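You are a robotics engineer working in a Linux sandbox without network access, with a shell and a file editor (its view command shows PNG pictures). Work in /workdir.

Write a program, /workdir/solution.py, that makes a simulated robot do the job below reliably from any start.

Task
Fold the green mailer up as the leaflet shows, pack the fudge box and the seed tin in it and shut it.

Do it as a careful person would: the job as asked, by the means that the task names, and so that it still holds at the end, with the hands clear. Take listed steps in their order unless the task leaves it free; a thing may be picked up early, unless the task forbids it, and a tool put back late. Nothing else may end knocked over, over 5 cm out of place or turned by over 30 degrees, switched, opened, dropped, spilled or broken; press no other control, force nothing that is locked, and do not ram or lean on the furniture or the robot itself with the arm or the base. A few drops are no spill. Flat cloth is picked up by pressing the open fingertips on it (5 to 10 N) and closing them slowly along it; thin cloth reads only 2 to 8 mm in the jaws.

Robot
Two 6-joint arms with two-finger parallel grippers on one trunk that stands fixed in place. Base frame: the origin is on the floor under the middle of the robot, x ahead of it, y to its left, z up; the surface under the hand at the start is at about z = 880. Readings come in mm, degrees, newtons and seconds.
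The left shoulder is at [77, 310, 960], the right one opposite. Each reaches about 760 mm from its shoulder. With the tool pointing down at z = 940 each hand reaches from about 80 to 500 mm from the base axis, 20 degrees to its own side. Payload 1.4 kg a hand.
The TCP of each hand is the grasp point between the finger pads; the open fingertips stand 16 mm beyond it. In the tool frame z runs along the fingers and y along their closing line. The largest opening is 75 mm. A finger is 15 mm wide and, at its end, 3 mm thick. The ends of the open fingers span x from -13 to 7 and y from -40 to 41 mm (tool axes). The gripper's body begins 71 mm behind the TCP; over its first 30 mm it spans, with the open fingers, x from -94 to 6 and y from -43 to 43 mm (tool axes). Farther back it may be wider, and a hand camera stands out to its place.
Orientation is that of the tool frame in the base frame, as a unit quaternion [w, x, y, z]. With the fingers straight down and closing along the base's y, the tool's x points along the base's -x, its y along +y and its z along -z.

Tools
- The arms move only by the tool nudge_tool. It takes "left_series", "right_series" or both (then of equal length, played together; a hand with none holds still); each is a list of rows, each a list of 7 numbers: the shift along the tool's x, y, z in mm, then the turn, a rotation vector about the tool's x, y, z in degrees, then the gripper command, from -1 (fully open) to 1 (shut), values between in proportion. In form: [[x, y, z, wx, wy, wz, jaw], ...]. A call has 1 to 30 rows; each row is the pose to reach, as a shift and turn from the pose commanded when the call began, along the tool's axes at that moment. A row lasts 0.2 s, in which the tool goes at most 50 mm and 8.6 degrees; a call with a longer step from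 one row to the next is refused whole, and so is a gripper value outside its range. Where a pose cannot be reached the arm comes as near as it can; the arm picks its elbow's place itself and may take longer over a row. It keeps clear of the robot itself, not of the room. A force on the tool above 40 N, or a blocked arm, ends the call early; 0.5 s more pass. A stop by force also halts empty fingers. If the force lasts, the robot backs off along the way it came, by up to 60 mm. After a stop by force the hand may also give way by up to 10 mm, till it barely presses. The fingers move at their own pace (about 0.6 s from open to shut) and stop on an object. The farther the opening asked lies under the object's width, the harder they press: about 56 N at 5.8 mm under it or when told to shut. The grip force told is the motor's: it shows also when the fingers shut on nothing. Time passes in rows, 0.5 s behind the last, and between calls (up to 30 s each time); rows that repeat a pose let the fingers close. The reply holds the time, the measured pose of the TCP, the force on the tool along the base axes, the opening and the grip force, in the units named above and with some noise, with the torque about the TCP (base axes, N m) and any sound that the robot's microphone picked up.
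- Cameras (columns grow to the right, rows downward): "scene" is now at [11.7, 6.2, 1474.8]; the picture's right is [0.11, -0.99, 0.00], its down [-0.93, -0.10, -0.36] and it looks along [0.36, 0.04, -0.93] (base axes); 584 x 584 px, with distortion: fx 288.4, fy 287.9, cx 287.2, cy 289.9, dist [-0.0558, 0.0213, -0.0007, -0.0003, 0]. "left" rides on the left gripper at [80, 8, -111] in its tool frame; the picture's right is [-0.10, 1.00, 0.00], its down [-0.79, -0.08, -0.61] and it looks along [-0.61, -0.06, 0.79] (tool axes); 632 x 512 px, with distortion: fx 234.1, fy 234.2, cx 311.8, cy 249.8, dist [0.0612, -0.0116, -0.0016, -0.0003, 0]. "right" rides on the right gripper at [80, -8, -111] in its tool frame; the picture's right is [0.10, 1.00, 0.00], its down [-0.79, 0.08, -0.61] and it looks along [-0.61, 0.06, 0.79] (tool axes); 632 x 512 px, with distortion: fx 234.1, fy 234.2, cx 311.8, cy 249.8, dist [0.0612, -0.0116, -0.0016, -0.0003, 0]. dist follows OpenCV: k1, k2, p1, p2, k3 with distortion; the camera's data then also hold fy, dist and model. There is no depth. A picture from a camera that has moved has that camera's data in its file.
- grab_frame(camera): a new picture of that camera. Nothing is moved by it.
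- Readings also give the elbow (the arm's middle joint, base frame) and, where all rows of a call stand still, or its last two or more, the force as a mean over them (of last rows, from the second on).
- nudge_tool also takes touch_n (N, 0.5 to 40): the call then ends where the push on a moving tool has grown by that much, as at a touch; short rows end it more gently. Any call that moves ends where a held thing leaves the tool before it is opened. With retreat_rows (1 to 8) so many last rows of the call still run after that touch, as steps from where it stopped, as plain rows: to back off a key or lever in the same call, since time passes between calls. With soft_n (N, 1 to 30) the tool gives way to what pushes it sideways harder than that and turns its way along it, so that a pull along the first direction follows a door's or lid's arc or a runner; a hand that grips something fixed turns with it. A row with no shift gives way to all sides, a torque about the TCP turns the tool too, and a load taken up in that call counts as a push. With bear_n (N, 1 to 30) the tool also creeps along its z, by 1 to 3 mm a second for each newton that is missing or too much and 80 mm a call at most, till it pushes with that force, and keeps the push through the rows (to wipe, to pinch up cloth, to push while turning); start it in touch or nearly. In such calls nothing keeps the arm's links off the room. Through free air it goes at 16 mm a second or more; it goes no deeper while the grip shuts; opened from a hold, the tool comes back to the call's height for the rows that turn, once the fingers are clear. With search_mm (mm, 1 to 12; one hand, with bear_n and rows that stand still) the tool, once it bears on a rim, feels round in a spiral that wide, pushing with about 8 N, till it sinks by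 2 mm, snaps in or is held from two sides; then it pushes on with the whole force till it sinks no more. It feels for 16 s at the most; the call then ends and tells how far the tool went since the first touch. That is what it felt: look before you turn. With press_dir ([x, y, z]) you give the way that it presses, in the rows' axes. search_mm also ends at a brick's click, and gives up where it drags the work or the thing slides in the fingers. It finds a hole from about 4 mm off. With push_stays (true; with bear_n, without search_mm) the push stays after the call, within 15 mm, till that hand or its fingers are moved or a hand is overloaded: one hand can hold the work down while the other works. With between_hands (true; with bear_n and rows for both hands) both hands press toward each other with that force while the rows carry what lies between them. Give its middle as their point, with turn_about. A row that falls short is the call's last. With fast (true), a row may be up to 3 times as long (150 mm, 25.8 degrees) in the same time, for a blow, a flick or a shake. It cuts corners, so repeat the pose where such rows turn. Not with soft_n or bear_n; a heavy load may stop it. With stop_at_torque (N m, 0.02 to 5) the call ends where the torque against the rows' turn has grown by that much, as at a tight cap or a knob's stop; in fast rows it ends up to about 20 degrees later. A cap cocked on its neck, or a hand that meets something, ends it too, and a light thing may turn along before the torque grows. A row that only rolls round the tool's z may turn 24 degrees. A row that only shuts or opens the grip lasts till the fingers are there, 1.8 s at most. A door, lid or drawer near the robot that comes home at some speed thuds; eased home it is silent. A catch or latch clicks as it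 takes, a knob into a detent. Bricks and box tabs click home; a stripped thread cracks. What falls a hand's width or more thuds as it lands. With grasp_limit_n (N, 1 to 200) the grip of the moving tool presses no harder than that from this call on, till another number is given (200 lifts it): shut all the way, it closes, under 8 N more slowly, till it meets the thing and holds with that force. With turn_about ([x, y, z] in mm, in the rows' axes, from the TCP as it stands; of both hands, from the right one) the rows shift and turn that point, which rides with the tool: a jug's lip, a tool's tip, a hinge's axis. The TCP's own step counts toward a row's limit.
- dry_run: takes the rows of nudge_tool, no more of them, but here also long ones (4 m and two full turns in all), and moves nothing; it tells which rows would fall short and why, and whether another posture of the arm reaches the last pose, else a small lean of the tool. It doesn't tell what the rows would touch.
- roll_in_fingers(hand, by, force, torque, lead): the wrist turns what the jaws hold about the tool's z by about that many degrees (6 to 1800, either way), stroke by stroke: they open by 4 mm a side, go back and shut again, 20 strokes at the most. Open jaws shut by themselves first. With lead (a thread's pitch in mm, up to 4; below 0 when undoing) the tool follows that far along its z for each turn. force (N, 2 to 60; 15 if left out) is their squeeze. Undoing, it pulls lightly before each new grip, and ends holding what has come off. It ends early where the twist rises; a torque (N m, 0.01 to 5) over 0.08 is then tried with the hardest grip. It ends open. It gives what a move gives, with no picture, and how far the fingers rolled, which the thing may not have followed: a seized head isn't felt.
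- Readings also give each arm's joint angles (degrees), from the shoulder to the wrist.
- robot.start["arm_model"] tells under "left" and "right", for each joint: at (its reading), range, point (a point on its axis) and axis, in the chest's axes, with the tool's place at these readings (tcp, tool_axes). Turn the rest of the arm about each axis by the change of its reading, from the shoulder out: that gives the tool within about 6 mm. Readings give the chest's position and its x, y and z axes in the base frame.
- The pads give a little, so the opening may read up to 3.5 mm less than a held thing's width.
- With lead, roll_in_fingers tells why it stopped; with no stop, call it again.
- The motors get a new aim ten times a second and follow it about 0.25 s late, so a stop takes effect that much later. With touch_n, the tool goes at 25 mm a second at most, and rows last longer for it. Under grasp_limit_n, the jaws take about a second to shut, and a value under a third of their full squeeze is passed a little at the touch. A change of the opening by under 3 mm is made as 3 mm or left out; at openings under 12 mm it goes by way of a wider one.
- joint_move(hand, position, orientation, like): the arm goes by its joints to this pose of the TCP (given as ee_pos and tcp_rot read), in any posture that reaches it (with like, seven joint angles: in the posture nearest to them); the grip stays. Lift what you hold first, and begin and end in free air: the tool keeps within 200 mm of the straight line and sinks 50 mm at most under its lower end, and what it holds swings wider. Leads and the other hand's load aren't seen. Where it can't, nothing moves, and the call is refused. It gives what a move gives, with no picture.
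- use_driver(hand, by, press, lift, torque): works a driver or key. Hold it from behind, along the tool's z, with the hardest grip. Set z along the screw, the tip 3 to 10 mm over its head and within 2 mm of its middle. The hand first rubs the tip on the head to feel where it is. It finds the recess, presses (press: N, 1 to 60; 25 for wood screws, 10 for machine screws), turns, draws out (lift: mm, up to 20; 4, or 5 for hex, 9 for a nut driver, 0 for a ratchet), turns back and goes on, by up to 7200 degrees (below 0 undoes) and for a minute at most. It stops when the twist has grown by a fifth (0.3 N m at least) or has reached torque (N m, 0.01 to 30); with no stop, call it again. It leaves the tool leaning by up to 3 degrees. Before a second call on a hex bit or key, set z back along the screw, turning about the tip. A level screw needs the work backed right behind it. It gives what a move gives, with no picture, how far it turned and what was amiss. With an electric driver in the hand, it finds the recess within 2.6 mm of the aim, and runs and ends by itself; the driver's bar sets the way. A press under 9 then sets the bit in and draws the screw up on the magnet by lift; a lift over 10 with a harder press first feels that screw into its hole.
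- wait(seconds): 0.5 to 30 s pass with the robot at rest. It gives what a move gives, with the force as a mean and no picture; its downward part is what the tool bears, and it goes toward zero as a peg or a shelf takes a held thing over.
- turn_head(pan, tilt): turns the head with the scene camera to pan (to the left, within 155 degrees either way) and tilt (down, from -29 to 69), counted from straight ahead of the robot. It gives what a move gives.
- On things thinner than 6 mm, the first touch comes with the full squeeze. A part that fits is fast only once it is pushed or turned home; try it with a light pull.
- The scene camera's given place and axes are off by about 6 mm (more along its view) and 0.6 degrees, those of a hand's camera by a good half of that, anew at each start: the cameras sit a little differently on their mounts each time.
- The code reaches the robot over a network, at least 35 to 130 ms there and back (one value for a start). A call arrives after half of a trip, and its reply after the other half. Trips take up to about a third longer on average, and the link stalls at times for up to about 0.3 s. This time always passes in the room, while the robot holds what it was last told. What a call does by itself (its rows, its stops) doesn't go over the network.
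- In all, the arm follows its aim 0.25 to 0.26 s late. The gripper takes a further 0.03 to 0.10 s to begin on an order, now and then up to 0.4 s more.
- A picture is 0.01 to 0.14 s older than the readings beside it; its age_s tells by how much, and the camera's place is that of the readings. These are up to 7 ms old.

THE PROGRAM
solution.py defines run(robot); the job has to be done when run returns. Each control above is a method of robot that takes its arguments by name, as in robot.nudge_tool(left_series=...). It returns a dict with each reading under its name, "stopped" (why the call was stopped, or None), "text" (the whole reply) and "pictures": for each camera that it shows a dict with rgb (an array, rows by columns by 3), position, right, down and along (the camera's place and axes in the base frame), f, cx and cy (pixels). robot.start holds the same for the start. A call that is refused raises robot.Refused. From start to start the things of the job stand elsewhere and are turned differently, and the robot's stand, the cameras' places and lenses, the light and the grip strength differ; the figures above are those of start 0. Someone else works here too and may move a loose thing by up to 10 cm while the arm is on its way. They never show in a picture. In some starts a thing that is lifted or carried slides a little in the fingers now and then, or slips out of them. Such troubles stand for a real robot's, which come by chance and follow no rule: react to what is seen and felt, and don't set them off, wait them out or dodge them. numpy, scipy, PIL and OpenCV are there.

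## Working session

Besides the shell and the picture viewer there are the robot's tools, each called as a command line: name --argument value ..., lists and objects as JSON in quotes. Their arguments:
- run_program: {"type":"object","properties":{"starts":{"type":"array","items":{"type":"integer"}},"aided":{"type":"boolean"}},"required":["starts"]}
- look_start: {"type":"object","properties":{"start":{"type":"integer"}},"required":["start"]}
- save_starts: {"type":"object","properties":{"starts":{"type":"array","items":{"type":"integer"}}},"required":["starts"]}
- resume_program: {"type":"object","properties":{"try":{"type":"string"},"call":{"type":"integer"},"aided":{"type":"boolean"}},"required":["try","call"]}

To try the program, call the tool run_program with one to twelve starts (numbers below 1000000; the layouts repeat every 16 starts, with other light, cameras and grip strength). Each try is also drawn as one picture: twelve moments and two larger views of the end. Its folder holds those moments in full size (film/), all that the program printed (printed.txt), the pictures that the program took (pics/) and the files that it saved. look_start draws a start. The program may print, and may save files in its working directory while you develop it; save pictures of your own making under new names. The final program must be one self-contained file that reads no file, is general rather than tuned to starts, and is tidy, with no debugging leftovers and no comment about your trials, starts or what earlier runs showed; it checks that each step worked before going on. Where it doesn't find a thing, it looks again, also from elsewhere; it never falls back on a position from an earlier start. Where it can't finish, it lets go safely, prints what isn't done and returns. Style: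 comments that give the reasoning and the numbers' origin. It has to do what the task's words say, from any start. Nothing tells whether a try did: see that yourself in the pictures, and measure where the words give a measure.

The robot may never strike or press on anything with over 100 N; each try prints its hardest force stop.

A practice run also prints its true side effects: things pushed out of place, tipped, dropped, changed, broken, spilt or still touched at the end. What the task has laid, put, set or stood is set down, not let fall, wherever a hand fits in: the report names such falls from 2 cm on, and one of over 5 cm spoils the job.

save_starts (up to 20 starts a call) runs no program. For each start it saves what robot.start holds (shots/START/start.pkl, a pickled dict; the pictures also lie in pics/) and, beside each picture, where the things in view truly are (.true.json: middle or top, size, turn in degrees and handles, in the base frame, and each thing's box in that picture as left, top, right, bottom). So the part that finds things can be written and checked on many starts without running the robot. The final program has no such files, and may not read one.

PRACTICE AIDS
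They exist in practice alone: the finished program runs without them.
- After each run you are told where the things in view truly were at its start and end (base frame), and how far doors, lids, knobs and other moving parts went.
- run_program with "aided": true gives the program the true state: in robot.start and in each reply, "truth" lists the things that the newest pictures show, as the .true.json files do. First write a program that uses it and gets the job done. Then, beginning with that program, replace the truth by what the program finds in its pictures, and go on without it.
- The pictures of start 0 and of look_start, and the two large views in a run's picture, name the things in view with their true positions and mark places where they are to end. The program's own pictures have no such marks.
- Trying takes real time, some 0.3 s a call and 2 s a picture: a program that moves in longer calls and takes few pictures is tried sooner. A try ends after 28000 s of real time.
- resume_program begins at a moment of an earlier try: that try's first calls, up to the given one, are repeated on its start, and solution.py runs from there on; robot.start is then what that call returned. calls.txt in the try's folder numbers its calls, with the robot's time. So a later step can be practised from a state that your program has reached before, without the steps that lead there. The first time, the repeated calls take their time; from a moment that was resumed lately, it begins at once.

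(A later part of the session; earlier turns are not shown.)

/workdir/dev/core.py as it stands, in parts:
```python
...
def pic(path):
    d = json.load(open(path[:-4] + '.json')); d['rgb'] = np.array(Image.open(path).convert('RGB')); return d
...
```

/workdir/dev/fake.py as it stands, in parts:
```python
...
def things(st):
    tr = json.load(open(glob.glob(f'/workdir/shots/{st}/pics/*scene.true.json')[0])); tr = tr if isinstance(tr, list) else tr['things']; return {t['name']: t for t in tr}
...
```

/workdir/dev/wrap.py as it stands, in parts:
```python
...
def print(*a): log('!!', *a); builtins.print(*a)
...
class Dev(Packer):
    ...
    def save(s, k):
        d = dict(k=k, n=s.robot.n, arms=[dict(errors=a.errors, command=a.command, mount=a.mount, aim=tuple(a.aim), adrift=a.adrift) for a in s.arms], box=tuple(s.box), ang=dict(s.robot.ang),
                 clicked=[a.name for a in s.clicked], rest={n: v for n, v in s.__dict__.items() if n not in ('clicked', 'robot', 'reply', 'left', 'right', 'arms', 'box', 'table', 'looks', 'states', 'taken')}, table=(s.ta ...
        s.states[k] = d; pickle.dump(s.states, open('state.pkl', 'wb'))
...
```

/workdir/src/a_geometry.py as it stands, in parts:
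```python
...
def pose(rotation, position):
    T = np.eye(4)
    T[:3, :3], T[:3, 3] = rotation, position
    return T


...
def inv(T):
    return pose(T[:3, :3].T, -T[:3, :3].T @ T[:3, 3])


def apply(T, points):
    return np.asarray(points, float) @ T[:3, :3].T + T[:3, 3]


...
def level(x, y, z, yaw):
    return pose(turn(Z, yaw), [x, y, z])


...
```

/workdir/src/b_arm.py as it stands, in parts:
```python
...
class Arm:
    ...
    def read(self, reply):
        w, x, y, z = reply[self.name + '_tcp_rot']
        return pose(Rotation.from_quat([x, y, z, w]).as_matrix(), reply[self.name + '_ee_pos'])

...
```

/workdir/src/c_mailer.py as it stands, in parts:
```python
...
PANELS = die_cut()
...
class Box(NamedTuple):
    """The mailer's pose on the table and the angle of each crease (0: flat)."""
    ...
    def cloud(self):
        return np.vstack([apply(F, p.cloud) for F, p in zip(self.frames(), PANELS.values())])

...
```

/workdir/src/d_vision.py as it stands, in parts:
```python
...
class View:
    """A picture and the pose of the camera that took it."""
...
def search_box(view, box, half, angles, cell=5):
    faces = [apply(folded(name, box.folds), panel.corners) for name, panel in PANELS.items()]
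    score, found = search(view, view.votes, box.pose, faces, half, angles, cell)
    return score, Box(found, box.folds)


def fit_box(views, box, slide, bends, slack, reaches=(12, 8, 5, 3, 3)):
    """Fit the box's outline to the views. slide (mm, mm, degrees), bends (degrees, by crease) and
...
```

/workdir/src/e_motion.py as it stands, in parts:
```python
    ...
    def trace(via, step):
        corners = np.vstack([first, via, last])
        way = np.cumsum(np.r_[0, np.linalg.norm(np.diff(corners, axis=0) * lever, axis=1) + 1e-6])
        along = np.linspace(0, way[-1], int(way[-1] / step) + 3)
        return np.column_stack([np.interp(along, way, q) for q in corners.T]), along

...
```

```bash
cd /workdir; dev/L 077_start49 7 7 230 | head -30; echo; dev/L 077_start55 7 7 230 | head -24;  echo; dev/L 077_start61 7 7 230 | head -24
```

```text
== 7 pack the fudge box from call 224 t=336
   look 230 approach moved[ 0.1 -0.6  0.3] err[-1.8 -1.4 -0.2] LFE=83/90 LBE=81/90 RBE=82/90 RIW=103/98
[231 351] centre_tray:1140<pack l[-204 17 43] d[0 0 -1] F[-9 -1 3] w74.9 r[22 17 46] d[0 0 -4] F[12 -4 6] w74.5 M[391 130 741]-90
[232 354] centre_tray:1144<pack l[-118 0 42] d[5 0 0] F[-14 2 8] w74.9 r[109 1 46] d[4 -1 -4] F[7 3 5] w74.5 M[374 45 741]-91
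[233 355] centre_tray:1146<pack l[-138 1 41] d[0 -1 1] F[1 0 0] w74.9 r[139 2 41] d[-1 -2 1] F[-1 4 -2] w74.5 M[374 41 741]-90
   look 238 stand_back moved[-2.4  0.8  0.3] err[-1.4 -1.2  0.3] FR=90/89 BA=88/89 LI=1/-1 FL=-3/-0 LFE=79/90 LBE=79/90 LOW=89/90 LWT=79/81 LIW=98/99 LW=-5/-4 RFE=81/90 RBE=80/90 ROW=89/90 RWT=82/82 RIW=100/98 RW=1/0
[243 370] pack:1529 r[210 107 15] d[-2 -1 -2] F[0 0 2] w74.5 M[362 82 806]-107/76 LI=-5 RW=2
[244 372] pack:1531 r[209 107 14] d[-1 -1 -1] F[1 0 0] w49.1/8 M[373 78 808]-107/84
[245 373] pack:1535 r[209 106 45] d[-1 1 3] F[0 1 -4] w49.1/8
   look 250 pack moved[-71.5  94.8 -10.3] err[ 1.  65.5  1. ] LFE=79/90 LBE=79/90 LW=-5/0 RFE=83/90 RBE=80/90 ROW=82/90
   >> stopped in row 6 (right hand): the force on the tool passed its limit at 54 N
[252 382]  l[-92 -151 168] d[0 0 0] F[0 0 -1] w74.9 r[123 33 144] d[-1 0 0] F[3 -2 8] w49.1/7 M[506 65 821]-117/86
[253 384] release:879 l[-107 -161 225] d[1 1 3] F[1 1 -2] w74.9 M[506 65 821]-117/87
[254 387] release:879 r[134 -9 183] d[-8 8 15] F[0 0 -3] w42.1/33 M[493 67 808]-113/88
   >> heard: crack
   look 261 stand_back moved[ 57.  109.   -9.1] err[-2.2 66.5 -0.1] FR=85/91 LI=2/-3 LFE=80/90 LBE=79/90 LW=-5/0 RFE=83/90 RBE=79/90
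!! pack the fudge box: it is out of reach
[263 395]  l[-164 -223 205] d[-1 0 -1] F[-1 0 1] w74.9 r[141 -23 171] d[-2 0 3] F[1 2 -1] w74.9
[264 396] release:879 l[-196 -258 246] d[1 1 2] F[-1 1 -2] w74.9
[265 398] release:879 r[188 -7 208] d[0 0 3] F[0 0 -2] w74.9
   look 270 stand_back moved[  0.9 -28.  -21.2] err[ -1.4  38.5 -21.3] FR=84/91 LFE=80/90 LBE=79/90 LW=-5/0 RFE=84/90 RBE=81/90
!! pack the fudge box: it is out of reach
[272 403]  l[-131 -128 169] d[0 1 0] F[3 -2 0] w74.9 r[160 118 168] d[0 1 1] F[-2 3 -2] w74.9
[273 405] release:879 l[-157 -172 201] d[0 1 3] F[0 0 -2] w74.9
[274 407] release:879 r[208 138 202] d[0 0 2] F[0 -2 -2] w74.9
   look 279 stand_back moved[-3.  10.   6.7] err[ -0.5  48.8 -14.6] FR=84/91 LI=4/-3 LFE=79/90 LBE=79/90 LW=-5/0 RFE=82/90
!! pack the fudge box: it is out of reach
[281 411]  l[-134 -148 168] d[-1 0 1] F[-3 2 -1] w74.9 r[183 61 169] d[-1 2 0] F[0 3 -1] w74.9
[282 413] release:879 l[-168 -190 203] d[1 1 2] F[3 -1 -1] w74.9
[283 415] release:879 r[233 76 201] d[0 0 3] F[1 0 -2] w74.9

== 7 pack the fudge box from call 239 t=361
   look 245 approach moved[-2.1 -4.1  0.1] err[-0.2 -1.8 -0.4] LFE=81/90 LBE=83/90 LWT=86/80
[246 376] centre_tray:1140<pack l[-208 8 45] d[-3 1 -3] F[-10 4 5] w74.8 r[16 16 45] d[-1 0 -3] F[13 -5 4] w74.6 M[387 136 741]-88
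[247 379] centre_tray:1144<pack l[-115 -1 45] d[2 1 -3] F[-12 0 8] w75.0 r[110 1 45] d[3 -1 -3] F[5 4 3] w74.6 M[375 43 741]-90
[248 381] centre_tray:1146<pack l[-139 1 41] d[1 -1 1] F[1 1 0] w75.0 r[137 1 41] d[1 -1 1] F[-2 2 -1] w74.6 M[374 41 741]-90 RIW=98
   look 253 stand_back moved[-0.3  0.4  0.4] err[ 0.7 -1.6  0.4] FR=89/89 BA=88/89 LI=1/-1 FL=-0/0 LFE=80/90 LBE=80/90 LOW=91/90 LWT=78/80 LIW=98/99 LW=-4/-4 RFE=81/90 RBE=81/90 ROW=91/90 RWT=79/81 RIW=97/98 RW=1/0
[261 398] pack:1529 r[287 33 16] d[-1 -1 -3] F[0 -1 1] w74.6
!! pack the fudge box: the fudge box is not in the hand
[262 403] pack:1531 r[287 33 15] d[-1 -1 -2] F[0 0 0] w0.0
[263 404]  l[-192 -36 168] d[1 -2 1] F[-1 1 0] w75.0 r[287 33 15] d[-1 -1 -2] F[-1 1 0] w0.0
[264 406] release:879 l[-207 -46 226] d[0 2 3] F[1 0 -1] w75.0
[265 408] release:879 r[304 12 72] d[1 -1 -1] F[0 0 -3] w38.1
   look 270 stand_back moved[ 1.  -0.4  0. ] err[ 1.6 -1.9  0.4] LFE=79/90 LBE=80/90 RFE=82/90 RBE=83/90
[279 423] pack:1529 r[284 32 14] d[1 1 -1] F[1 -1 2] w75.0
!! pack the fudge box: the fudge box is not in the hand
[280 428] pack:1531 r[285 32 13] d[0 0 0] F[0 1 0] w0.0
[281 429]  l[-191 -40 168] d[-1 3 1] F[-1 1 2] w75.0 r[285 32 13] d[0 0 0] F[0 0 1] w0.0
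[282 431] release:879 l[-210 -46 227] d[2 3 3] F[2 -2 -2] w75.0
[283 433] release:879 r[303 12 71] d[1 0 0] F[-1 0 -3] w38.1
   look 288 stand_back moved[ 0.5  0.1 -0.1] err[ 2.1 -1.8  0.3] LFE=79/90 LBE=80/90 RFE=82/90 RBE=82/90
[297 448] pack:1529 r[284 32 14] d[0 1 -1] F[0 0 2] w75.0
!! pack the fudge box: the fudge box is not in the hand
[298 454] pack:1531 r[285 32 13] d[0 0 0] F[0 -1 0] w0.0
[299 455]  l[-192 -40 169] d[1 2 0] F[0 0 0] w75.0 r[285 32 13] d[0 0 0] F[-1 1 0] w0.0

== 7 pack the fudge box from call 219 t=329
   look 225 approach moved[ 0.6 -0.9  0.3] err[ 0.1 -1.8  0.8] LFE=83/90 LBE=82/90 LWT=64/80 RBE=83/90
[226 342] centre_tray:1140<pack l[-228 12 45] d[-3 0 -3] F[-9 2 2] w75.0 r[-5 22 47] d[0 1 -5] F[6 5 5] w74.5 M[392 156 741]-87
[227 345] centre_tray:1144<pack l[-116 1 44] d[3 -1 -2] F[-14 -3 8] w75.0 r[108 1 44] d[5 -1 -2] F[5 3 5] w74.7 M[376 44 741]-90
[228 347] centre_tray:1146<pack l[-138 1 41] d[0 -1 1] F[0 2 -1] w75.0 r[137 1 41] d[1 -1 1] F[-1 3 -1] w74.7 M[375 41 741]-90
   look 233 stand_back moved[-1.7  2.2  0.4] err[-0.7 -0.8  0.4] FR=90/89 BA=88/89 LI=1/-1 FL=-1/-0 LFE=80/90 LBE=79/90 LOW=89/90 LWT=72/80 LIW=95/99 LW=-4/-4 RFE=81/90 RBE=81/90 ROW=90/90 RWT=83/81 RIW=107/98 RW=1/0
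[238 360] pack:1529 r[214 2 13] d[0 1 0] F[0 -1 2] w74.7
[239 363] pack:1531 r[213 3 13] d[1 1 0] F[1 -2 3] w49.2/6
[240 364] pack:1535 r[214 2 46] d[0 2 2] F[0 0 -3] w49.2/6
   >> stopped in row 5 (right hand): the held thing left the tool
!! pack the fudge box: the fudge box is not in the hand
[244 371]  l[-190 -40 169] d[0 0 0] F[0 0 1] w75.0 r[-34 5 108] d[0 1 -1] F[4 -3 0] w0.8
[245 373] release:879 l[-205 -47 229] d[0 2 0] F[0 -1 -2] w75.0
[246 375] release:879 r[-34 -23 164] d[0 0 1] F[-3 2 0] w37.8
   look 252 stand_back moved[ 1.1 -1.   0.1] err[ 0.4 -1.8  0.5] LFE=79/90 LBE=79/90 LWT=69/80 RFE=82/90 RBE=82/90 RIW=105/98
[258 389] pack:1529 r[188 -4 12] d[1 2 1] F[0 1 2] w74.9
[259 391] pack:1531 r[188 -4 12] d[1 1 1] F[1 1 0] w49.0/6
[260 392] pack:1535 r[190 -3 46] d[-1 1 2] F[1 0 -3] w49.0/6
   look 264 pack moved[-0.1  0.8  0.4] err[ 0.3 -1.   0.9] LFE=79/90 LBE=79/90 LWT=69/80 RFE=82/90 RBE=82/90 RIW=107/98
[265 399] set_down:1507<pack r[-33 4 7] d[-1 2 0] F[0 0 0] w49.0/6
[266 400] set_down:1508<pack r[-34 6 7] d[0 0 0] F[4 -3 1] w63.1
[267 401] set_down:1509<pack r[-33 -3 76] d[-1 -1 4] F[0 0 -2] w63.1
   look 272 stand_back moved[ 0.1 -1.  -0.4] err[ 0.5 -1.9  0.5] LFE=79/90 LBE=79/90 LWT=67/80 RFE=83/90 RBE=83/90 RIW=106/98
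```

```bash
cd /workdir; cat src/d_vision.py
```

```text
# ------------------------------------------------------------------------------------ vision

# (G - R) / (G + R + 20) is about 0.2 on the card, -0.14 on the wood and 0 on the grey robot,
# in light and in shade. An edge between card and wood is therefore never the robot's.
GREEN, WOOD = 0.08, -0.045


def camera_pose(picture):
    axes = np.array([picture['right'], picture['down'], picture['along']], float).T
    return pose(Rotation.from_matrix(axes).as_matrix(), picture['position'])


class View:
    """A picture and the pose of the camera that took it."""

    def __init__(self, picture):
        self.rgb = picture['rgb'].astype(np.float32)
        self.pose = camera_pose(picture)
        self.focal = np.array([picture['f'], picture['fy']])
        self.centre = np.array([picture['cx'], picture['cy']])
        self.lens = picture['dist']
        red, green, _ = np.moveaxis(self.rgb, 2, 0)
        self.green = gaussian_filter((green - red) / (green + red + 20), 0.6)
        self.votes = (self.green > GREEN).astype(np.float32) - (self.green < WOOD)
        # Without the pixels next to an edge, a fit that is a hair off costs nothing.
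        self.sure = np.trunc(cv2.blur(self.votes, (3, 3)) * 1.01)

    def project(self, points, camera=None):
        c = apply(inv(self.pose if camera is None else camera), points)
        depth = np.maximum(c[..., 2], 20)
        x, y = c[..., 0] / depth, c[..., 1] / depth
        k1, k2, p1, p2, k3 = self.lens
        r2 = np.minimum(x * x + y * y, 4)  # the polynomial folds back outside the picture
        radial = 1 + r2 * (k1 + r2 * (k2 + r2 * k3))
        return self.centre + self.focal * np.stack(
            [x * radial + 2 * p1 * x * y + p2 * (r2 + 2 * x * x),
             y * radial + p1 * (r2 + 2 * y * y) + 2 * p2 * x * y], -1)

    def from_above(self, image, centre, cell, count):
        """An image of this view as it falls on the level plane through centre (rows along y)."""
        steps = np.arange(-count, count + 1) * cell
        x, y = np.meshgrid(steps, steps)
        pixels = self.project(centre + np.stack([x, y, 0 * x], -1)).astype(np.float32)
        return cv2.remap(image, pixels[..., 0], pixels[..., 1], cv2.INTER_LINEAR)

    def goods(self, spot):
        """Masks of the goods. Comparing with the wood round a spot on the table takes out light
        and colour cast. The cream carton is 1.7 times as bluish as the wood and as bright; the
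        grey board is bluer and darker. The tin is yellower and, but for glare, less bluish."""
        around = self.from_above(self.rgb, spot, 8, 30)
        wood = np.median(around[self.from_above(self.green, spot, 8, 30) < WOOD], axis=0)
        red, _, blue = np.moveaxis((self.rgb + 1) / wood, 2, 0)
        bluish, yellow = blue / red, (self.rgb[..., 1] - self.rgb[..., 2]) / (wood[1] - wood[2])
        # The blurred rim of the board has the carton's colour too, but it is thin.
        return {'fudge box': binary_opening((bluish > 1.4) & (red > 0.42 * bluish), np.ones((3, 3))),
                'seed tin': (yellow > 1.45 * bluish) & (self.green < 0.03)}

    def wood(self, spot):
        return (self.green < WOOD) & ~np.any(list(self.goods(spot).values()), axis=0)

    def mask(self, box):
        mask = np.zeros(self.green.shape, np.uint8)
        for frame, panel in zip(box.frames(), PANELS.values()):
            rim = self.project(apply(frame, panel.rim))
            cv2.fillPoly(mask, [np.round(rim * 8).astype(np.int32)], 1, shift=3)
        return mask

    def agreement(self, box):
        """Green pixels less wood pixels inside the box's outline, as square mm at its distance."""
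        scale = np.linalg.norm(box.pose[:3, 3] - self.pose[:3, 3]) / self.focal[0]
        return float(self.sure[self.mask(box) > 0].sum()) * scale**2

    def outline(self, box, reach):
        """Match the box's outline with steps from green to wood within reach pixels of it.
        Returns, for each match, its panel, its point on it, the pixel and the normal there."""
        rows = []
        for k, (frame, panel) in enumerate(zip(box.frames(), PANELS.values())):
            # Cut edges are brown, so the green ends at the rim of the face that the camera sees.
            facing = np.sign(apply(inv(frame), self.pose[:3, 3])[2] - CARD / 2)
            rim = panel.rim + facing * CARD / 2 * Z
            pixel = self.project(apply(frame, rim))
            along = self.project(apply(frame, rim + panel.along)) - pixel
            normal = facing * along[:, ::-1] * [-1, 1]
            normal /= np.linalg.norm(normal, axis=1, keepdims=True) + 1e-9
            ahead = apply(inv(self.pose) @ frame, rim)[:, 2] > 40
            rows.append(np.column_stack([np.full(len(rim), k), rim, pixel, normal])[ahead])
        rows = np.vstack(rows)

        def scan(image, rows, steps, **options):
            at = rows[:, None, 4:6] + rows[:, None, 6:] * steps[:, None]
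            return map_coordinates(image, [at[..., 1], at[..., 0]], **options)

        covered = scan(self.mask(box), rows, np.array([-3, 2.5, 4.5]), order=0, cval=2)
        rows = rows[(covered == [1, 0, 0]).all(1)]
        steps = np.arange(-reach - 3, reach + 3.1, 0.5)
        g = scan(self.green, rows, steps, order=1)
        is_edge = (g[:, :-12] > GREEN) & (np.minimum(g[:, 12:], g[:, 9:-3]) < WOOD)
        drop, steps = (g[:, 4:-8] - g[:, 8:-4]) * is_edge, steps[6:-6]
        best = (drop * (1 - 0.3 * np.abs(steps) / reach)).argmax(1)
        # The middle of the drop, to a fraction of a pixel.
        weight = np.maximum(drop - drop[np.arange(len(rows)), best, None] / 2, 0)
        weight *= np.abs(steps - steps[best, None]) < 2
        found = (drop.max(1) > 0.05) & (best > 0) & (best < len(steps) - 1)
        rows, weight = rows[found], weight[found]
        pixel = rows[:, 4:6] + rows[:, 6:] * (weight @ steps / weight.sum(1))[:, None]
        return rows[:, 0].astype(int), rows[:, 1:4], pixel, rows[:, 6:]


def search(view, votes, start, faces, half, angles, cell, unsure=()):
    """Slide a thing from the pose start by up to half mm and turn it by each angle, for the best
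    match of its faces with the votes (1 on it, -1 beside it, either on its unsure faces).
    Returns score and pose."""
    def silhouette(faces):
        shape = np.zeros((2 * size + 1,) * 2, np.uint8)
        for face in faces:
            rays = apply(trial, face) - eye
            cast = eye + rays * (centre[2] - eye[2]) / rays[:, 2:] - centre
            cv2.fillPoly(shape, [np.round((cast[:, :2] / cell + size) * 8).astype(np.int32)], 1,
                         shift=3)
        return shape.astype(np.float32)

    eye, centre = view.pose[:3, 3], start[:3, 3]
    size, extra = int(1.2 * np.abs(np.vstack(faces)).max() / cell) + 12, int(half / cell)
    seen = view.from_above(votes.astype(np.float32), centre, cell, size + extra)
    best = (-1, start)
    for angle in angles:
        trial = start @ level(0, 0, 0, angle)
        shape = silhouette(faces)
        whole = np.maximum(shape, silhouette(unsure))
        template = shape + whole - cv2.dilate(whole, np.ones((11, 11)))
        scores = cv2.matchTemplate(seen, template, cv2.TM_CCORR) / np.abs(template).sum()
        _, score, _, (i, j) = cv2.minMaxLoc(scores)
        if score > best[0]:
            best = (score, shift([(i - extra) * cell, (j - extra) * cell, 0]) @ trial)
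    return best


def search_box(view, box, half, angles, cell=5):
    faces = [apply(folded(name, box.folds), panel.corners) for name, panel in PANELS.items()]
    score, found = search(view, view.votes, box.pose, faces, half, angles, cell)
    return score, Box(found, box.folds)


def fit_box(views, box, slide, bends, slack, reaches=(12, 8, 5, 3, 3)):
    """Fit the box's outline to the views. slide (mm, mm, degrees), bends (degrees, by crease) and
    slack (mm, degrees) say how far box, creases and cameras may be from where they are thought
    to be. The views' poses are corrected in place. Returns the box, the number of matches and the
    covariance of the last camera's pose."""
    names = list(bends)
    spread = np.concatenate([slide, list(bends.values()), np.tile(np.repeat(slack, 3), len(views))])
    cameras = [view.pose for view in views]
    x = np.zeros(len(spread))

    def unpack(x):
        p = x * spread
        folds = {name: box.folds.get(name, 0) + d for name, d in zip(names, p[3:])}
        nudges = p[3 + len(names):].reshape(-1, 6)
        return box.slid(*p[:3]).bent(folds), [C @ from_six(d) for C, d in zip(cameras, nudges)]

    def misses(x):
        trial, poses = unpack(x)
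        frames = np.array(trial.frames())
        out = []
        for view, camera, (panel, point, pixel, normal) in zip(views, poses, matches):
            points = np.einsum('nij,nj->ni', frames[panel, :3, :3], point) + frames[panel, :3, 3]
            out.append(((view.project(points, camera) - pixel) * normal).sum(1))
        return np.concatenate(out)

    fitted = box
    for reach in reaches:
        matches = [view.outline(fitted, reach) for view in views]
        miss = misses(x)
        slopes = np.column_stack([(misses(x + 1e-3 * e) - miss) / 1e-3 for e in np.eye(len(x))])
        step = np.zeros(len(x))
        for _ in range(6):
            # Neighbouring matches err together, so each counts as good to 1.5 pixels only.
            weight = 1 / (1 + ((miss + slopes @ step) / (reach / 4))**2) / 1.5**2
            information = (slopes.T * weight) @ slopes + np.eye(len(x))
            step = -np.linalg.solve(information, (slopes.T * weight) @ miss + x)
        x += step
        fitted, poses = unpack(x)
        for view, camera in zip(views, poses):
            view.pose = camera
    covariance = np.linalg.inv(information) * np.outer(spread, spread)
    return fitted, int((np.abs(misses(x)) < 1.5).sum()), covariance[-6:, -6:]


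def track(views, box, guesses):
    """The box as the views (the scene's first) show it now. guesses are sets of fold angles that
    it may have come to, the likeliest first. Each is fitted, and the best fit counts."""
    spans = {name: [folds.get(name, 0) for folds in guesses] for name in PANELS}
    spans = {name: (min(span), max(span)) for name, span in spans.items() if np.ptp(span) > 0}
    bends = {name: 8 if name in spans else 2.5 for name in PANELS}
    cameras = [view.pose for view in views]

    def fit(trial):
        for view, camera in zip(views, cameras):
            view.pose = camera
        if trial.folds.get('base', 0) < 3:
            return fit_box(views, trial.bent({'base': 0}), (8, 8, 3), {**bends, 'base': 0}, (1, 0.15))[0]
        return fit_box(views, trial, (8, 8, 3), bends, (1, 0.15))[0]

    def score(trial, guess):
        # Where the pictures are silent, 3 square mm a degree decide for the guess.
        return (sum(view.agreement(trial) for view in views)
                - 3 * sum(abs(trial.folds.get(name, 0) - guess.get(name, 0)) for name in spans))

    fits = []
    for guess in guesses:
        trial = Box(box.pose, guess)
        # It normally moves by a few mm, but someone may have pushed it by up to 100 mm.
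        here = search_box(views[0], trial, 5, [0])[0]
        elsewhere, found = search_box(views[0], trial, 120, np.arange(-24, 25, 4))
        trial = fit(found if elsewhere > here + 0.06 else trial)
        if spans:
            for name, (low, high) in spans.items():
                angles = [trial.folds[name], *np.arange(low - 6, high + 19, 4)]
                trial = max((trial.bent({name: angle}) for angle in angles),
                            key=lambda trial: score(trial, guess))
            trial = fit(trial)
        fits.append((score(trial, guess) - 400 * len(fits), trial))
    return max(fits, key=lambda fit: fit[0])[1]


GOODS = {'fudge box': np.array([105, 50, 20]), 'seed tin': np.array([80, 52, 19])}
BOARD = 9  # height of the board that the goods lie on
SQUARE = np.array([(1, 1), (-1, 1), (-1, -1), (1, -1)])


def find_good(view, name, near, half):
    """The pose of a good's middle, at the height of the pose near and within half mm of it."""
    own = view.goods(near[:3, 3])[name].astype(np.uint8)
    # The print on the lids is some 4 mm wide; fill it in.
    blot = int(6 * view.focal[0] / np.linalg.norm(near[:3, 3] - view.pose[:3, 3])) // 2 * 2 + 3
    votes = 2.0 * cv2.morphologyEx(own, cv2.MORPH_CLOSE, np.ones((blot, blot))) - 1
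    # The side faces may lie in deep shade, so only the top is counted on.
    *sides, top = [np.insert(SQUARE, axis, end, axis=1) * GOODS[name] / 2
                   for axis in range(3) for end in (-1, 1)]
    rough = search(view, votes, near, [top], half, np.arange(-90, 90, 10), 4, sides)[1]
    score, found = search(view, votes, rough, [top], 9, np.arange(-9, 10, 1.5), 1.5, sides)
    return found if score > 0.5 else None


class Table:
    """Where the table top is bare or lies under the mailer, as the scene camera shows it."""

    CELL, COUNT = 4, 180

    def __init__(self, view, box):
        self.centre = box.pose[:3, 3]
        bare = view.from_above(view.wood(self.centre) | view.mask(box), self.centre, self.CELL,
                               self.COUNT)
        # Knots in the wood and blurred edges are narrower than any thing.
        bare = cv2.morphologyEx(bare, cv2.MORPH_CLOSE, np.ones((5, 5)))
        # The robot's shoulder plate hides what is nearer than x = 225. Nothing stands there.
        bare[:, :self.COUNT + int((225 - self.centre[0]) / self.CELL)] = 1
        self.map = cv2.distanceTransform(bare, cv2.DIST_L2, 5) * self.CELL

    def room(self, points):
        """The least distance from these points to another thing or to the table's edge."""
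        cells = (points - self.centre)[:, 1::-1] / self.CELL + self.COUNT
        return map_coordinates(self.map, cells.T, order=1).min()


FINGERTIPS = np.array([[5.9, -39.4, 15], [5.9, 39.4, 15]])  # the open tips as the camera sees them


def find_fingertips(views, mount):
    """Pixels of the two tips: what stays grey in all views while the table behind it changes."""
    colour = np.mean([np.abs(view.rgb[..., 1] - view.rgb[..., 0]) for view in views], 0)
    tips = []
    for guess in views[0].project(FINGERTIPS, mount):
        left, top = np.round(guess).astype(int) - 16
        patch = cv2.resize(colour[top:top + 33, left:left + 33], None, fx=4, fy=4)
        grey = patch < np.percentile(patch, [5, 70]).mean()
        labels = cv2.connectedComponents(grey.astype(np.uint8))[1]
        ys, xs = np.nonzero(labels == np.bincount(labels[grey]).argmax())
        tips.append([left + (xs[ys < ys.min() + 8].mean() + 0.5) / 4 - 0.5,
                     top + ys.min() / 4 - 0.5])
    return np.array(tips)


def calibrate(shots, box):
    """Find each arm's errors from its camera's views of the flat blank and of its own fingertips.
    shots maps an arm to its views. Returns the blank as both arms together place it."""
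    sightings, tips = [], {}
    for arm, views in shots.items():
        tips[arm] = find_fingertips(views, arm.mount)
        for view in views:
            read = view.pose
            found = search_box(view, box, 70, np.arange(-8, 9, 2), cell=4)[1]
            view.pose = box.pose @ inv(found.pose) @ read
            _, count, covariance = fit_box([view], box, (0, 0, 0), {}, (15, 4), (14, 8, 4, 3, 3))
            if count > 90:
                # No arm model is better than about 0.5 mm and 0.1 degrees.
                covariance += np.diag(np.repeat([0.5, 0.1], 3)**2)
                weight = np.linalg.cholesky(np.linalg.inv(covariance)).T
                sightings.append((arm, read, inv(view.pose) @ box.pose, weight))
        if sum(sighting[0] is arm for sighting in sightings) < 2:
            raise Trouble(f'the {arm.name} camera does not see the blank well enough')

    def misses(x):
        out = [x]
        for arm, errors in zip(shots, x[4:].reshape(-1, 15)):
            arm.errors = errors * arm.SPREAD
            seen = shots[arm][0].project(FINGERTIPS, arm.mount @ from_six(arm.errors[9:]))
            out.append((seen - tips[arm]).ravel() / 0.5)
        for arm, read, blank_in_camera, weight in sightings:
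            out.append(weight @ to_six(blank_in_camera @ inv(blank(x)) @ arm.true_camera(read)))
        return np.concatenate(out)

    def blank(x):
        return box.pose @ level(*x[:4] * [30, 30, 30, 5])

    x = least_squares(misses, np.zeros(4 + 15 * len(shots)), loss='soft_l1', f_scale=2).x
    misses(x)  # leaves the best errors in the arms
    return Box(blank(x), {})
```

```bash
cd /workdir; cat dev/sites.py; cat dev/fake.py; cat dev/ed.py; ls shots | tr '\n' ' '; dev/L 077_start48 8 8 200 | head -20
```

```text
"""site.py step x,y,yaw ... : least joint margins in a step at given sites"""
import sys; A=sys.argv[1:]; sys.argv=sys.argv[:1]
exec(open('fake.py').read().split("LIMIT = 8")[0]); LIMIT=-99
FOLDS=[]
def prep():
    global OUT, find_good
    OUT=['']; p=Fake(Robot(0)); p.box=Box(level(360,130,740,-90),{}); p.travel=lambda arm,goal,load=(): setattr(arm,'aim',goal) or setattr(arm,'command',arm.command_for(goal)); p.slide=lambda *a:None; p.centre_tray=lambda:None; p.free_way=lambda *a:()
    return p
p=prep(); p.pack=lambda *a:None
for k,(w,a,d) in enumerate(p.steps()):
    FOLDS.append(dict(p.box.folds))
    if k==3: p.box=Box(level(390,130,740,-90),p.box.folds)
    if k==7: p.box=Box(level(385,55,740,-90),p.box.folds)
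    a()
for k in map(int,A[0].split(',')):
  for s in A[1:]:
    x,y,yaw=map(float,s.split(',')); p=prep(); p.box=Box(level(x,y,740,yaw),FOLDS[k]); low={}
    for arm in p.arms:
        def cf(aim,arm=arm):
            q,m=arm.angles_for(aim); mm=np.minimum(q-arm.LOW,arm.HIGH-q); j=mm.argmin()+1 if mm.min()<m+1.5 else 0
            if m<low.get(arm.name,(99,))[0]: low[arm.name]=(round(m),f'q{j}',(caller().split('<')+[''])[1])
            return arm.chain(q)[0][0]
        arm.command_for=cf
    try: p.steps()[k][1]()
    except Trouble as e: low['x']=e
    print(k,s,low)
"""Reach check: the job on a perfect kinematic robot.  fake.py [-v] starts..."""
exec(open('core.py').read())
import sys, traceback
from multiprocessing import Pool
LOUD = '-v' in sys.argv
def things(st):
    tr = json.load(open(glob.glob(f'/workdir/shots/{st}/pics/*scene.true.json')[0])); tr = tr if isinstance(tr, list) else tr['things']; return {t['name']: t for t in tr}
class Robot:
    class Refused(Exception): pass
    def __init__(s, st): s.start = start_of(st); s.t = 0
    def nudge_tool(s, fast=False, grasp_limit_n=None, **k):
        for name, rows in k.items():
            P = [np.eye(4)] + [from_six(np.array(r[:6])) for r in rows]
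            worst = np.max([apart(A, B) for A, B in zip(P, P[1:])], 0) / (3 if fast else 1)
            if (worst > [50, 8.6]).any() or max(abs(r[6]) for r in rows) > 1: OUT.append(f'   ROW TOO LONG {caller()} {worst} {max(abs(r[6]) for r in rows)}')
        s.t += len(rows) * .2 + .6
        return dict(s.start, stopped=None, text='click' if grasp_limit_n == 7 else '', left_width=5, right_width=5)
    def joint_move(s, **k): return dict(s.start)
def caller():
    f = sys._getframe(1); chain = []
    while f and f.f_code.co_name != 'one':
        if f.f_code.co_name not in ('play', 'move', 'step', '<lambda>', 'nudge_tool'): chain.append(f'{f.f_code.co_name}:{f.f_lineno}')
        f = f.f_back
    return '<'.join(chain[:3])
class Fake(Packer):
    def look(s): s.seen = s.box.folds
    def view(s, arm=None): return None
    def lag(s, arm): s.nl = getattr(s, "nl", 0) + 1; return Z * 2.5 * (s.nl % 3 == 0)
    def upward_force(s, arm): return 0
    def width(s, arm): return 50 if arm.aim.gap == 0 and ('pack' in caller() or 'holds' in caller()) else max(arm.aim.gap, 2)
    def push_blank(s):
        look = s.look
        def moved():
            look()
            if 'approach' not in caller(): s.box = Box(level(*{310: (322, 140, 740, -72), 329: (337, 183, 740, -103)}[round(s.box.pose[0, 3])]), {})
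        s.look = moved; super().push_blank(); del s.look
    def find(s, name): return s.goods[name]
    def play(s, rows, **o):
        n = max(map(len, rows.values())); res = []
        for k in range(n):
            st = {a: rows[a][min(k, len(rows[a]) - 1)] if a in rows else a.aim for a in s.arms}; B = {}; r = {}
            for a, aim in st.items(): q, m = a.angles_for(aim); (c,), rad = a.balls(q, aim.gap); B[a] = (c, rad); r[a.name[0] + 'joint'] = m; r[a.name[0] + 'table'] = (c[:, 2] - rad)[8:].min() - 740
            for a in rows: r[a.name[0] + 'plate'] = self_clearance(*B[a], (np.zeros((1, 3)), 0)).min()
            r['arms'] = (np.linalg.norm(B[s.left][0][:, None] - B[s.right][0], axis=2) - B[s.left][1][:, None] - B[s.right][1]).min() - 38
            res.append({k: v for k, v in r.items() if k == 'arms' or k[0] in [a.name[0] for a in rows]})
        low = {k: round(min(r[k] for r in res)) for k in res[0]}; low = {k: v for k, v in low.items() if v < LIMIT}
        if low: OUT.append(f'   {caller()} {low}')
        return super().play(rows, **o)
    def free_way(s, *a, **k):
        way = super().free_way(*a, **k); t = f'   site{len(way)} {way[-1][:2, 3]} {yaw_of(way[-1]):.0f}'; OUT[0] += t * (t != getattr(s, 'lt', '')); s.lt = t; return way
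def table_of(st, blank):
    ds = [d for d in sorted(glob.glob('/workdir/runs/*_start*')) if int(d.split('start')[1]) % 16 == st and d > '/workdir/runs/048' and os.path.exists(d + '/state.pkl') and 0 in pickle.load(open(d + '/state.pkl', 'rb')) and len(glob.glob(d + '/pics/00[1-9]_scene.png'))]
    v = View(pic(glob.glob(ds[-1] + '/pics/00[1-9]_scene.png')[0]) if ds else start_of(st)['pictures']['scene'])
    v.pose = blank.pose @ inv(search_box(v, blank, 40, np.arange(-4, 5), 3)[1].pose) @ v.pose
    t = Table(v, blank)
    if not ds: OUT[0] += ' (no parked picture)'
    return t
LIMIT = 8 if LOUD else 2
def one(st):
    global OUT, find_good
    OUT = [f'#### {st}']; T = things(st); p = Fake(Robot(st)); m = T['green mailer']; t0 = time.time()
    p.goods = {n: level(*T[n]['centre'], T[n]['yaw']) for n in GOODS}; find_good = lambda v, n, near, half: p.goods[n]
    blank = Box(level(*m['centre'][:2], 740, m['yaw']), {})
    p.table = table_of(st, blank)
    try:
        for a in p.arms: p.park(a)
        p.box = blank
        if '-c' in sys.argv:
            for a in p.arms:
                for aim in p.viewpoints(a): p.travel(a, aim)
                p.park(a)
        for what, action, done in p.steps():
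            try: action()
            except Trouble as e:
                if 'slid out' not in str(e): raise
                OUT.append('   slid out'); action()
            for a in p.arms: p.watch(a)
            if LOUD: OUT.append(f'  {what} t={p.robot.t:.0f}')
    except Exception as e: OUT.append(f'   FAILED {e!r} {[f"{f.name}:{f.lineno}" for f in traceback.extract_tb(e.__traceback__)][1:]}')
    OUT[0] += f'  t={p.robot.t:.0f} cpu={time.time() - t0:.0f}'
    return '\n'.join(OUT)
if __name__ == '__main__':
    with Pool(os.cpu_count()) as pool:
        for o in pool.imap(one, [int(a) for a in sys.argv[1:] if a[0] != '-']): print(o)
def sub(p, *pairs):
    p = '/workdir/src/' + {'a': 'a_geometry', 'b': 'b_arm', 'c': 'c_mailer', 'd': 'd_vision', 'e': 'e_motion', 'f': 'f_job'}[p] + '.py' if len(p) == 1 else p
    s = open(p).read()
    for a, b in zip(pairs[::2], pairs[1::2]):
        if isinstance(a, tuple):
            assert s.count(a[0]) == 1, (a[0], s.count(a[0]))
            i = s.index(a[0]); j = s.index(a[1], i); s = s[:i] + b + s[j:]
        else:
            assert s.count(a) == 1, (a, s.count(a)); s = s.replace(a, b)
    open(p, 'w').write(s)
0 1 10 11 12 13 14 15 2 3 4 5 6 7 8 9 == 8 pack the seed tin from call 248 t=387
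!! pack the seed tin: the seed tin does not lie still
[260 400]  l[-190 -38 167] d[1 -1 2] F[1 0 0] w75.0 r[323 189 82] d[0 1 3] F[1 7 0] w75.0
[261 402] release:879 l[-205 -44 225] d[0 -2 5] F[2 1 -2] w75.0
[262 403] release:879 r[322 189 87] d[0 0 3] F[3 7 -2] w75.0
   look 267 stand_back moved[-0.1  0.4  0. ] err[-0.8 -0.1  0. ] LFE=79/90 LBE=79/90 LWT=70/81 RFE=82/90 RBE=82/90
[275 417] pack:1529 r[292 192 15] d[-3 1 -2] F[1 0 1] w75.0
[276 420] pack:1531 r[292 193 14] d[-3 0 -1] F[0 6 2] w53.0/12
[277 421] pack:1535 r[291 194 44] d[-2 -1 4] F[1 -1 -2] w53.0/12
   look 281 pack moved[ 1.5 -0.8 -0.2] err[ 0.8 -0.8 -0.1] LFE=79/90 LBE=78/90 LWT=68/81 RFE=82/90 RBE=82/90
[282 429] set_down:1507<pack r[36 6 7] d[2 0 0] F[1 -2 6] w51.7/14 M[381 40 741]-88
[283 431] set_down:1508<pack r[35 6 8] d[3 0 -1] F[0 -1 0] w62.7
[284 432] set_down:1509<pack r[38 -8 74] d[0 1 3] F[0 2 -2] w62.7
   look 289 stand_back moved[0.8 7.5 2.3] err[ 0.6 -0.4  0.1] LFE=79/90 LBE=78/90 LWT=66/81 RFE=83/90 RBE=83/90
```

```bash
cd /workdir/dev; export OMP_NUM_THREADS=1 OPENBLAS_NUM_THREADS=1; cat core.py; cat > goods_list.py <<'E'
exec(open('fake.py').read().split("class Robot")[0])
for st in range(16):
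    T=things(st); print(st, *[f"{n[:5]} {np.round(T[n]['centre'][:2]).astype(int).tolist()} {T[n]['yaw']:.0f} |" for n in ('green mailer','fudge box','seed tin','gift board') if n in T])
E
python3 goods_list.py; ls ../runs/077_start60/pics | tr '\n' ' '; python3 - <<'E'
from PIL import Image
import glob
fs=sorted(glob.glob('/workdir/runs/077_start60/pics/*.png'))
fs=[f for f in fs if not f.split('/')[-1].startswith('000')]
W=420; im=Image.new('RGB',(W*4,340*3))
for k,f in enumerate(fs[:12]): im.paste(Image.open(f).resize((W,340)),(W*(k%4),340*(k//4)))
im.save('/tmp/v.png')
E
```

```text
import glob, json, pickle, time, os
from PIL import Image
for f in sorted(glob.glob('/workdir/src/[a-z]_*.py')): exec(compile(open(f).read(), f, 'exec'))
np.set_printoptions(precision=1, suppress=True, linewidth=220)
def pic(path):
    d = json.load(open(path[:-4] + '.json')); d['rgb'] = np.array(Image.open(path).convert('RGB')); return d
def start_of(st): return pickle.load(open(f'/workdir/shots/{st}/start.pkl', 'rb'))
NAMES = {'front wall': 'front', 'back wall': 'back', 'lid': 'lid', 'tuck flap': 'flap'}
for w in ('left', 'right'):
    NAMES.update({f'{w} {k}': f'{w} {k}' for k in ('front ear', 'back ear', 'outer wall', 'wall top', 'inner wall')}); NAMES[f'{w} lid wing'] = f'{w} wing'
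def overlay(view, box, path=None):
    im = cv2.resize(view.rgb.astype(np.uint8), None, fx=2, fy=2, interpolation=cv2.INTER_CUBIC)
    for F, p in zip(box.frames(), PANELS.values()):
        cv2.polylines(im, [np.round((view.project(apply(F, p.rim)) * 2 + .5) * 8).astype(np.int32)], True, (255, 255, 255), 1, cv2.LINE_AA, 3)
    for q in view.outline(box, 3)[2]: cv2.circle(im, tuple(np.round(q * 2 + .5).astype(int).tolist()), 2, (255, 0, 255), -1)
    if path: Image.fromarray(im).save(path)
    return im
0 green [352, 92] -76 | fudge [465, -228] 94 | seed  [565, -226] 87 | gift  [515, -227] 91 |
1 green [369, 151] -92 | fudge [481, -165] -50 | seed  [401, -225] -57 |
2 green [428, 110] -31 | fudge [400, -291] 65 | seed  [488, -338] 58 | gift  [444, -314] 62 |
3 green [331, 84] -59 | fudge [416, -285] 120 | seed  [505, -240] 113 |
4 green [484, 166] -62 | fudge [507, -293] 24 | seed  [543, -386] 17 | gift  [525, -340] 21 |
5 green [310, 138] -79 | fudge [300, -295] 153 | seed  [350, -209] 146 |
6 green [430, 118] -112 | fudge [493, -295] -76 | seed  [395, -315] -83 | gift  [444, -305] -79 |
7 green [334, 149] -77 | fudge [591, -39] 18 | seed  [616, -136] 11 |
8 green [329, 183] -98 | fudge [489, -235] -169 | seed  [476, -136] -176 |
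9 green [213, 495] -12 | fudge [468, 237] -25 | seed  [421, 148] -32 |
10 green [365, 118] -105 | fudge [465, -172] -11 | seed  [441, -269] -18 |
11 green [336, 166] -106 | fudge [569, -320] -125 | seed  [490, -259] -132 | gift  [530, -289] -128 |
12 green [440, 82] -68 | fudge [514, -257] -104 | seed  [419, -227] -111 | gift  [467, -242] -107 |
13 green [466, 216] -88 | fudge [380, -174] 16 | seed  [402, -271] 9 | gift  [391, -222] 13 |
14 green [367, 2] -93 | fudge [516, -264] 18 | seed  [542, -361] 11 |
15 green [346, 95] -83 | fudge [601, -256] -129 | seed  [527, -189] -136 |
000_left.json 000_left.png 000_right.json 000_right.png 000_scene.json 000_scene.png 006_scene.json 006_scene.png 008_left.json 008_left.png 011_left.json 011_left.png 013_left.json 013_left.png 015_left.json 015_left.png 018_left.json 018_left.png 022_right.json 022_right.png 024_right.json 024_right.png 026_right.json 026_right.png 029_right.json 029_right.png 031_right.json 031_right.png 033_scene.json 033_scene.png 
```

View /tmp/v.png

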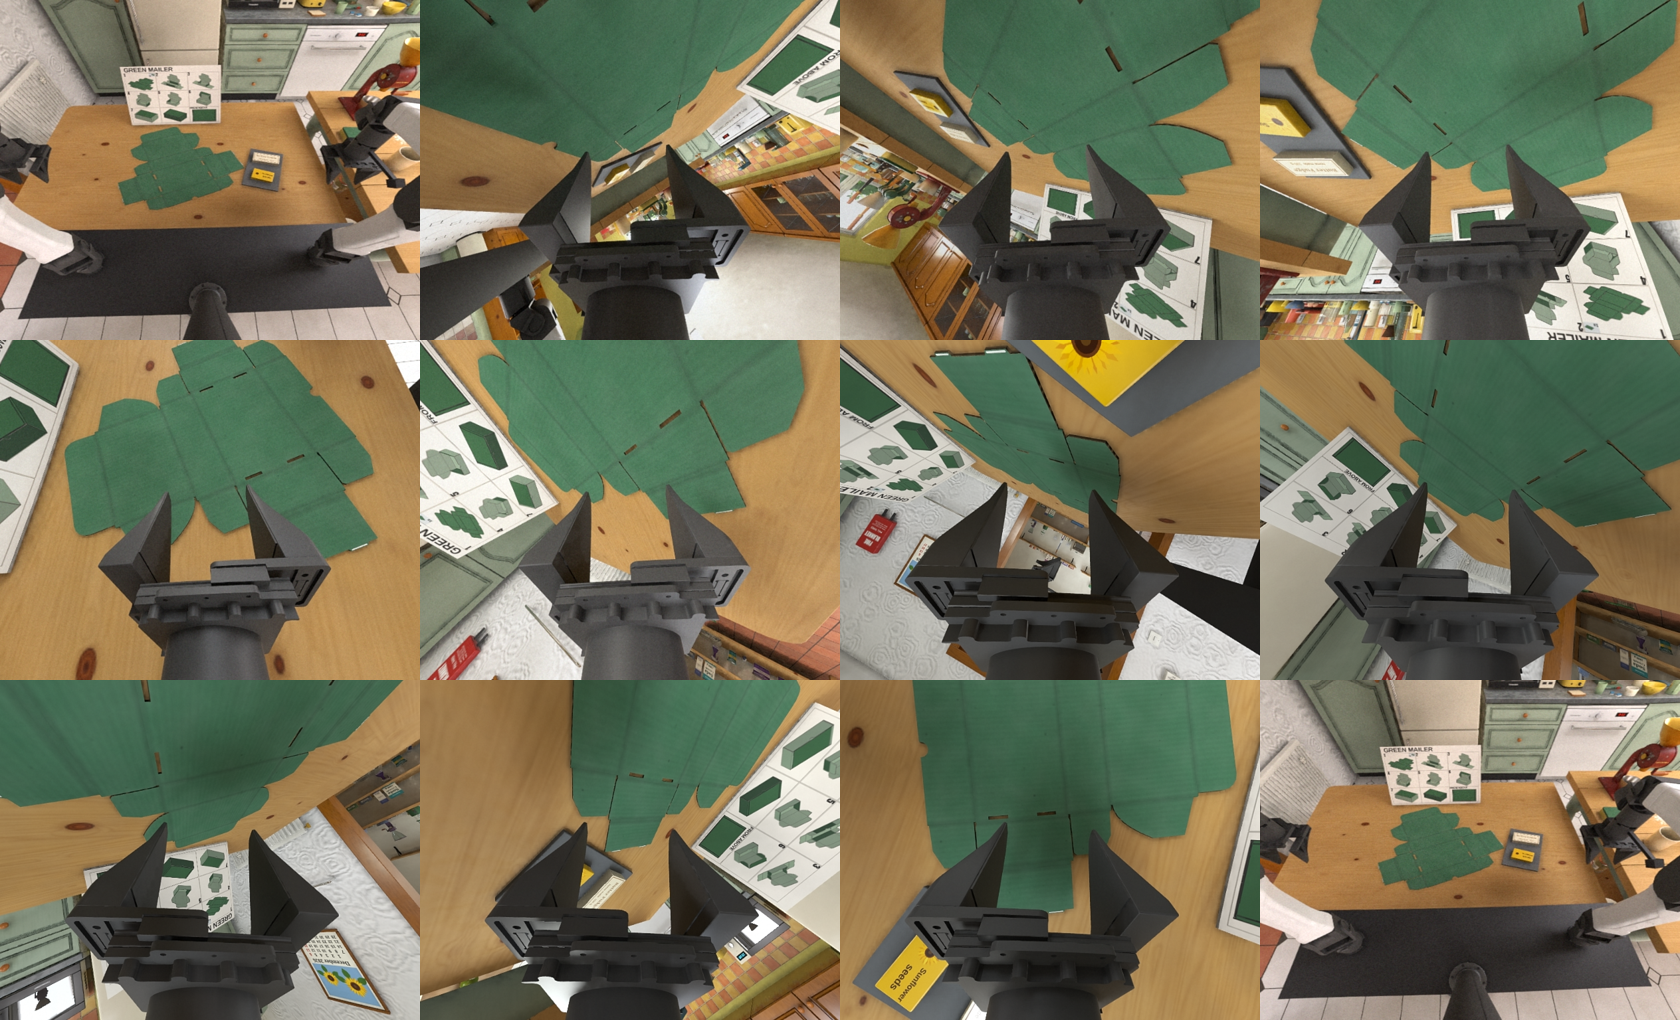

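```bash
cd /workdir/dev; export OMP_NUM_THREADS=1 OPENBLAS_NUM_THREADS=1; cat > cal1.py <<'E'
exec(open('fake.py').read().split("class Robot")[0])
def one(d):
    st=int(d.split('start')[1]); m=things(st%16)['green mailer']; box=Box(level(*m['centre'][:2],740,m['yaw']),{})
    out=os.path.basename(d)
    for name in ('left','right'):
        fs=sorted(glob.glob(f'{d}/pics/*_{name}.png'))[1:6]; out+=f' | {name}'
        for f in fs:
            view=View(pic(f)); read=view.pose
            rim=np.vstack([p.rim for p in PANELS.values()]); 
            flat=Box(np.eye(4),{}); 
            x,y,z=apply(inv(read),box.cloud()).T
            vis=((np.abs(x) < 1.25 * z) & (y > -z) & (y < 0.4 * np.abs(x) - 0.1 * z)).mean()
            found=search_box(view,box,70,np.arange(-8,9,2),cell=4)[1]
            view.pose=box.pose@inv(found.pose)@read
            _,count,cov=fit_box([view],box,(0,0,0),{},(15,4),(14,8,4,3,3))
            out+=f' {count}({read[2,3]-740:.0f},{np.sqrt(np.trace(cov[:3,:3])):.1f})'
    return out
with Pool(2) as p:
    for o in p.imap(one,sorted(glob.glob('/workdir/runs/077_*'))): print(o)
E
python3 cal1.py; grep -h CAL ../runs/07[67]_*/log.txt | sed -E 's/.*\] (\[[^]]*\])$/\1/'
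```

```text
077_start48 | left 173(226,3.3) 195(174,1.3) 213(186,1.3) 219(271,1.3) 139(205,1.7) | right 145(216,1.9) 176(126,1.1) 198(188,2.3) 177(220,1.7) 202(241,1.0)
077_start49 | left 180(225,3.2) 144(216,1.1) 202(187,1.7) 175(207,0.8) 152(146,2.4) | right 247(151,0.9) 172(120,2.0) 179(229,3.2) 202(189,1.7) 167(217,1.4)
077_start50 | left 74(121,12.9) 57(225,11.2) 152(186,3.4) 161(207,1.2) 57(191,6.8) | right 259(114,1.2) 212(192,1.1) 71(167,6.2) 180(236,1.6) 170(218,2.7)
077_start51 | left 154(237,2.3) 252(185,0.8) 191(224,1.0) 274(220,0.9) 204(206,0.8) | right 258(237,1.3) 271(147,1.1) 197(197,1.4) 268(161,0.6) 224(229,1.2)
077_start52 | left 86(225,3.3) 149(182,1.0) 71(200,4.8) 180(217,1.8) 156(237,1.9) | right 252(111,1.1) 247(259,1.3) 219(168,2.2) 175(253,1.5) 179(219,2.1)
077_start53 | left 96(85,9.0) 155(195,3.0) 179(222,1.8) 98(219,1.3) 217(225,0.9) | right 119(235,4.7) 280(171,1.0) 225(161,0.7) 244(233,1.0) 223(266,1.3)
077_start54 | left 189(224,2.0) 204(187,1.3) 150(149,2.9) 210(207,0.7) 225(229,1.2) | right 157(229,3.5) 206(88,1.7) 167(171,2.4) 202(236,1.0) 258(193,0.7)
077_start55 | left 253(255,1.1) 159(217,0.9) 226(185,1.2) 202(223,1.8) 152(207,1.2) | right 201(243,1.2) 265(148,1.1) 148(188,3.7) 235(247,1.4) 94(152,6.9)
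077_start56 | left 139(214,2.2) 165(216,1.0) 73(187,4.4) 203(207,0.7) 168(205,2.5) | right 222(151,1.1) 185(254,2.3) 190(173,1.0) 208(190,1.3) 267(248,1.1)
077_start60 | left 161(118,1.5) 215(187,1.1) 194(216,1.5) 263(222,0.8) 198(192,1.2) | right 65(111,3.2) 209(225,1.8) 61(166,7.6) 40(218,11.0) 76(251,2.2)
077_start61 | left 169(226,3.5) 151(165,3.1) 188(200,2.5) 171(206,1.0) 140(212,1.0) | right 218(87,1.5) 220(160,0.8) 239(168,1.3) 184(213,1.2) 226(175,1.5)
077_start62 | left 150(123,1.6) 188(159,0.7) 69(222,6.7) 168(239,1.2) 243(235,1.2) | right 235(223,1.0) 152(250,2.7) 146(125,3.7) 211(188,1.5) 179(240,1.0)
[0.8 0.3 0.3 0.  0.  0.8]
[-1.3 -0.4 -0.8  0.   0.   0.7]
[-1.4 -0.6  0.1  0.   0.  -0.4]
[ 1.1 -2.  -0.4  0.   0.   0.1]
[-0.3  0.5  0.3  0.   0.  -0.2]
[1.3 0.2 0.1 0.  0.  0.3]
[-0.2 -0.6  0.5  0.   0.  -0.5]
[-0.  -0.  -0.5  0.   0.   0.3]
[ 0.7 -2.1  0.3  0.   0.   0.6]
[ 0.1  0.4 -1.4  0.   0.  -0.1]
[-1.2 -0.3 -0.1  0.   0.   0.2]
[ 0.3  0.8 -0.4  0.   0.  -0.5]
[-0.8  0.7  0.1  0.   0.   0.6]
[-0.9 -1.4 -0.4  0.   0.   0.7]
[-2.6  0.7  0.8  0.   0.  -0.4]
[ 0.8  0.3 -0.6  0.   0.   0.3]
[ 1.1  2.1  0.1  0.   0.  -0.5]
[-0.2 -0.5 -0.6  0.   0.   0.5]
[-0.6 -0.5 -0.5  0.   0.  -0.5]
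[-0.2 -1.2  0.5  0.   0.   0.2]
[-0.1 -1.6  0.   0.   0.   0.6]
[-1.5 -1.6  1.   0.   0.   0.2]
[-0.7  0.3 -1.8  0.   0.  -0.5]
```

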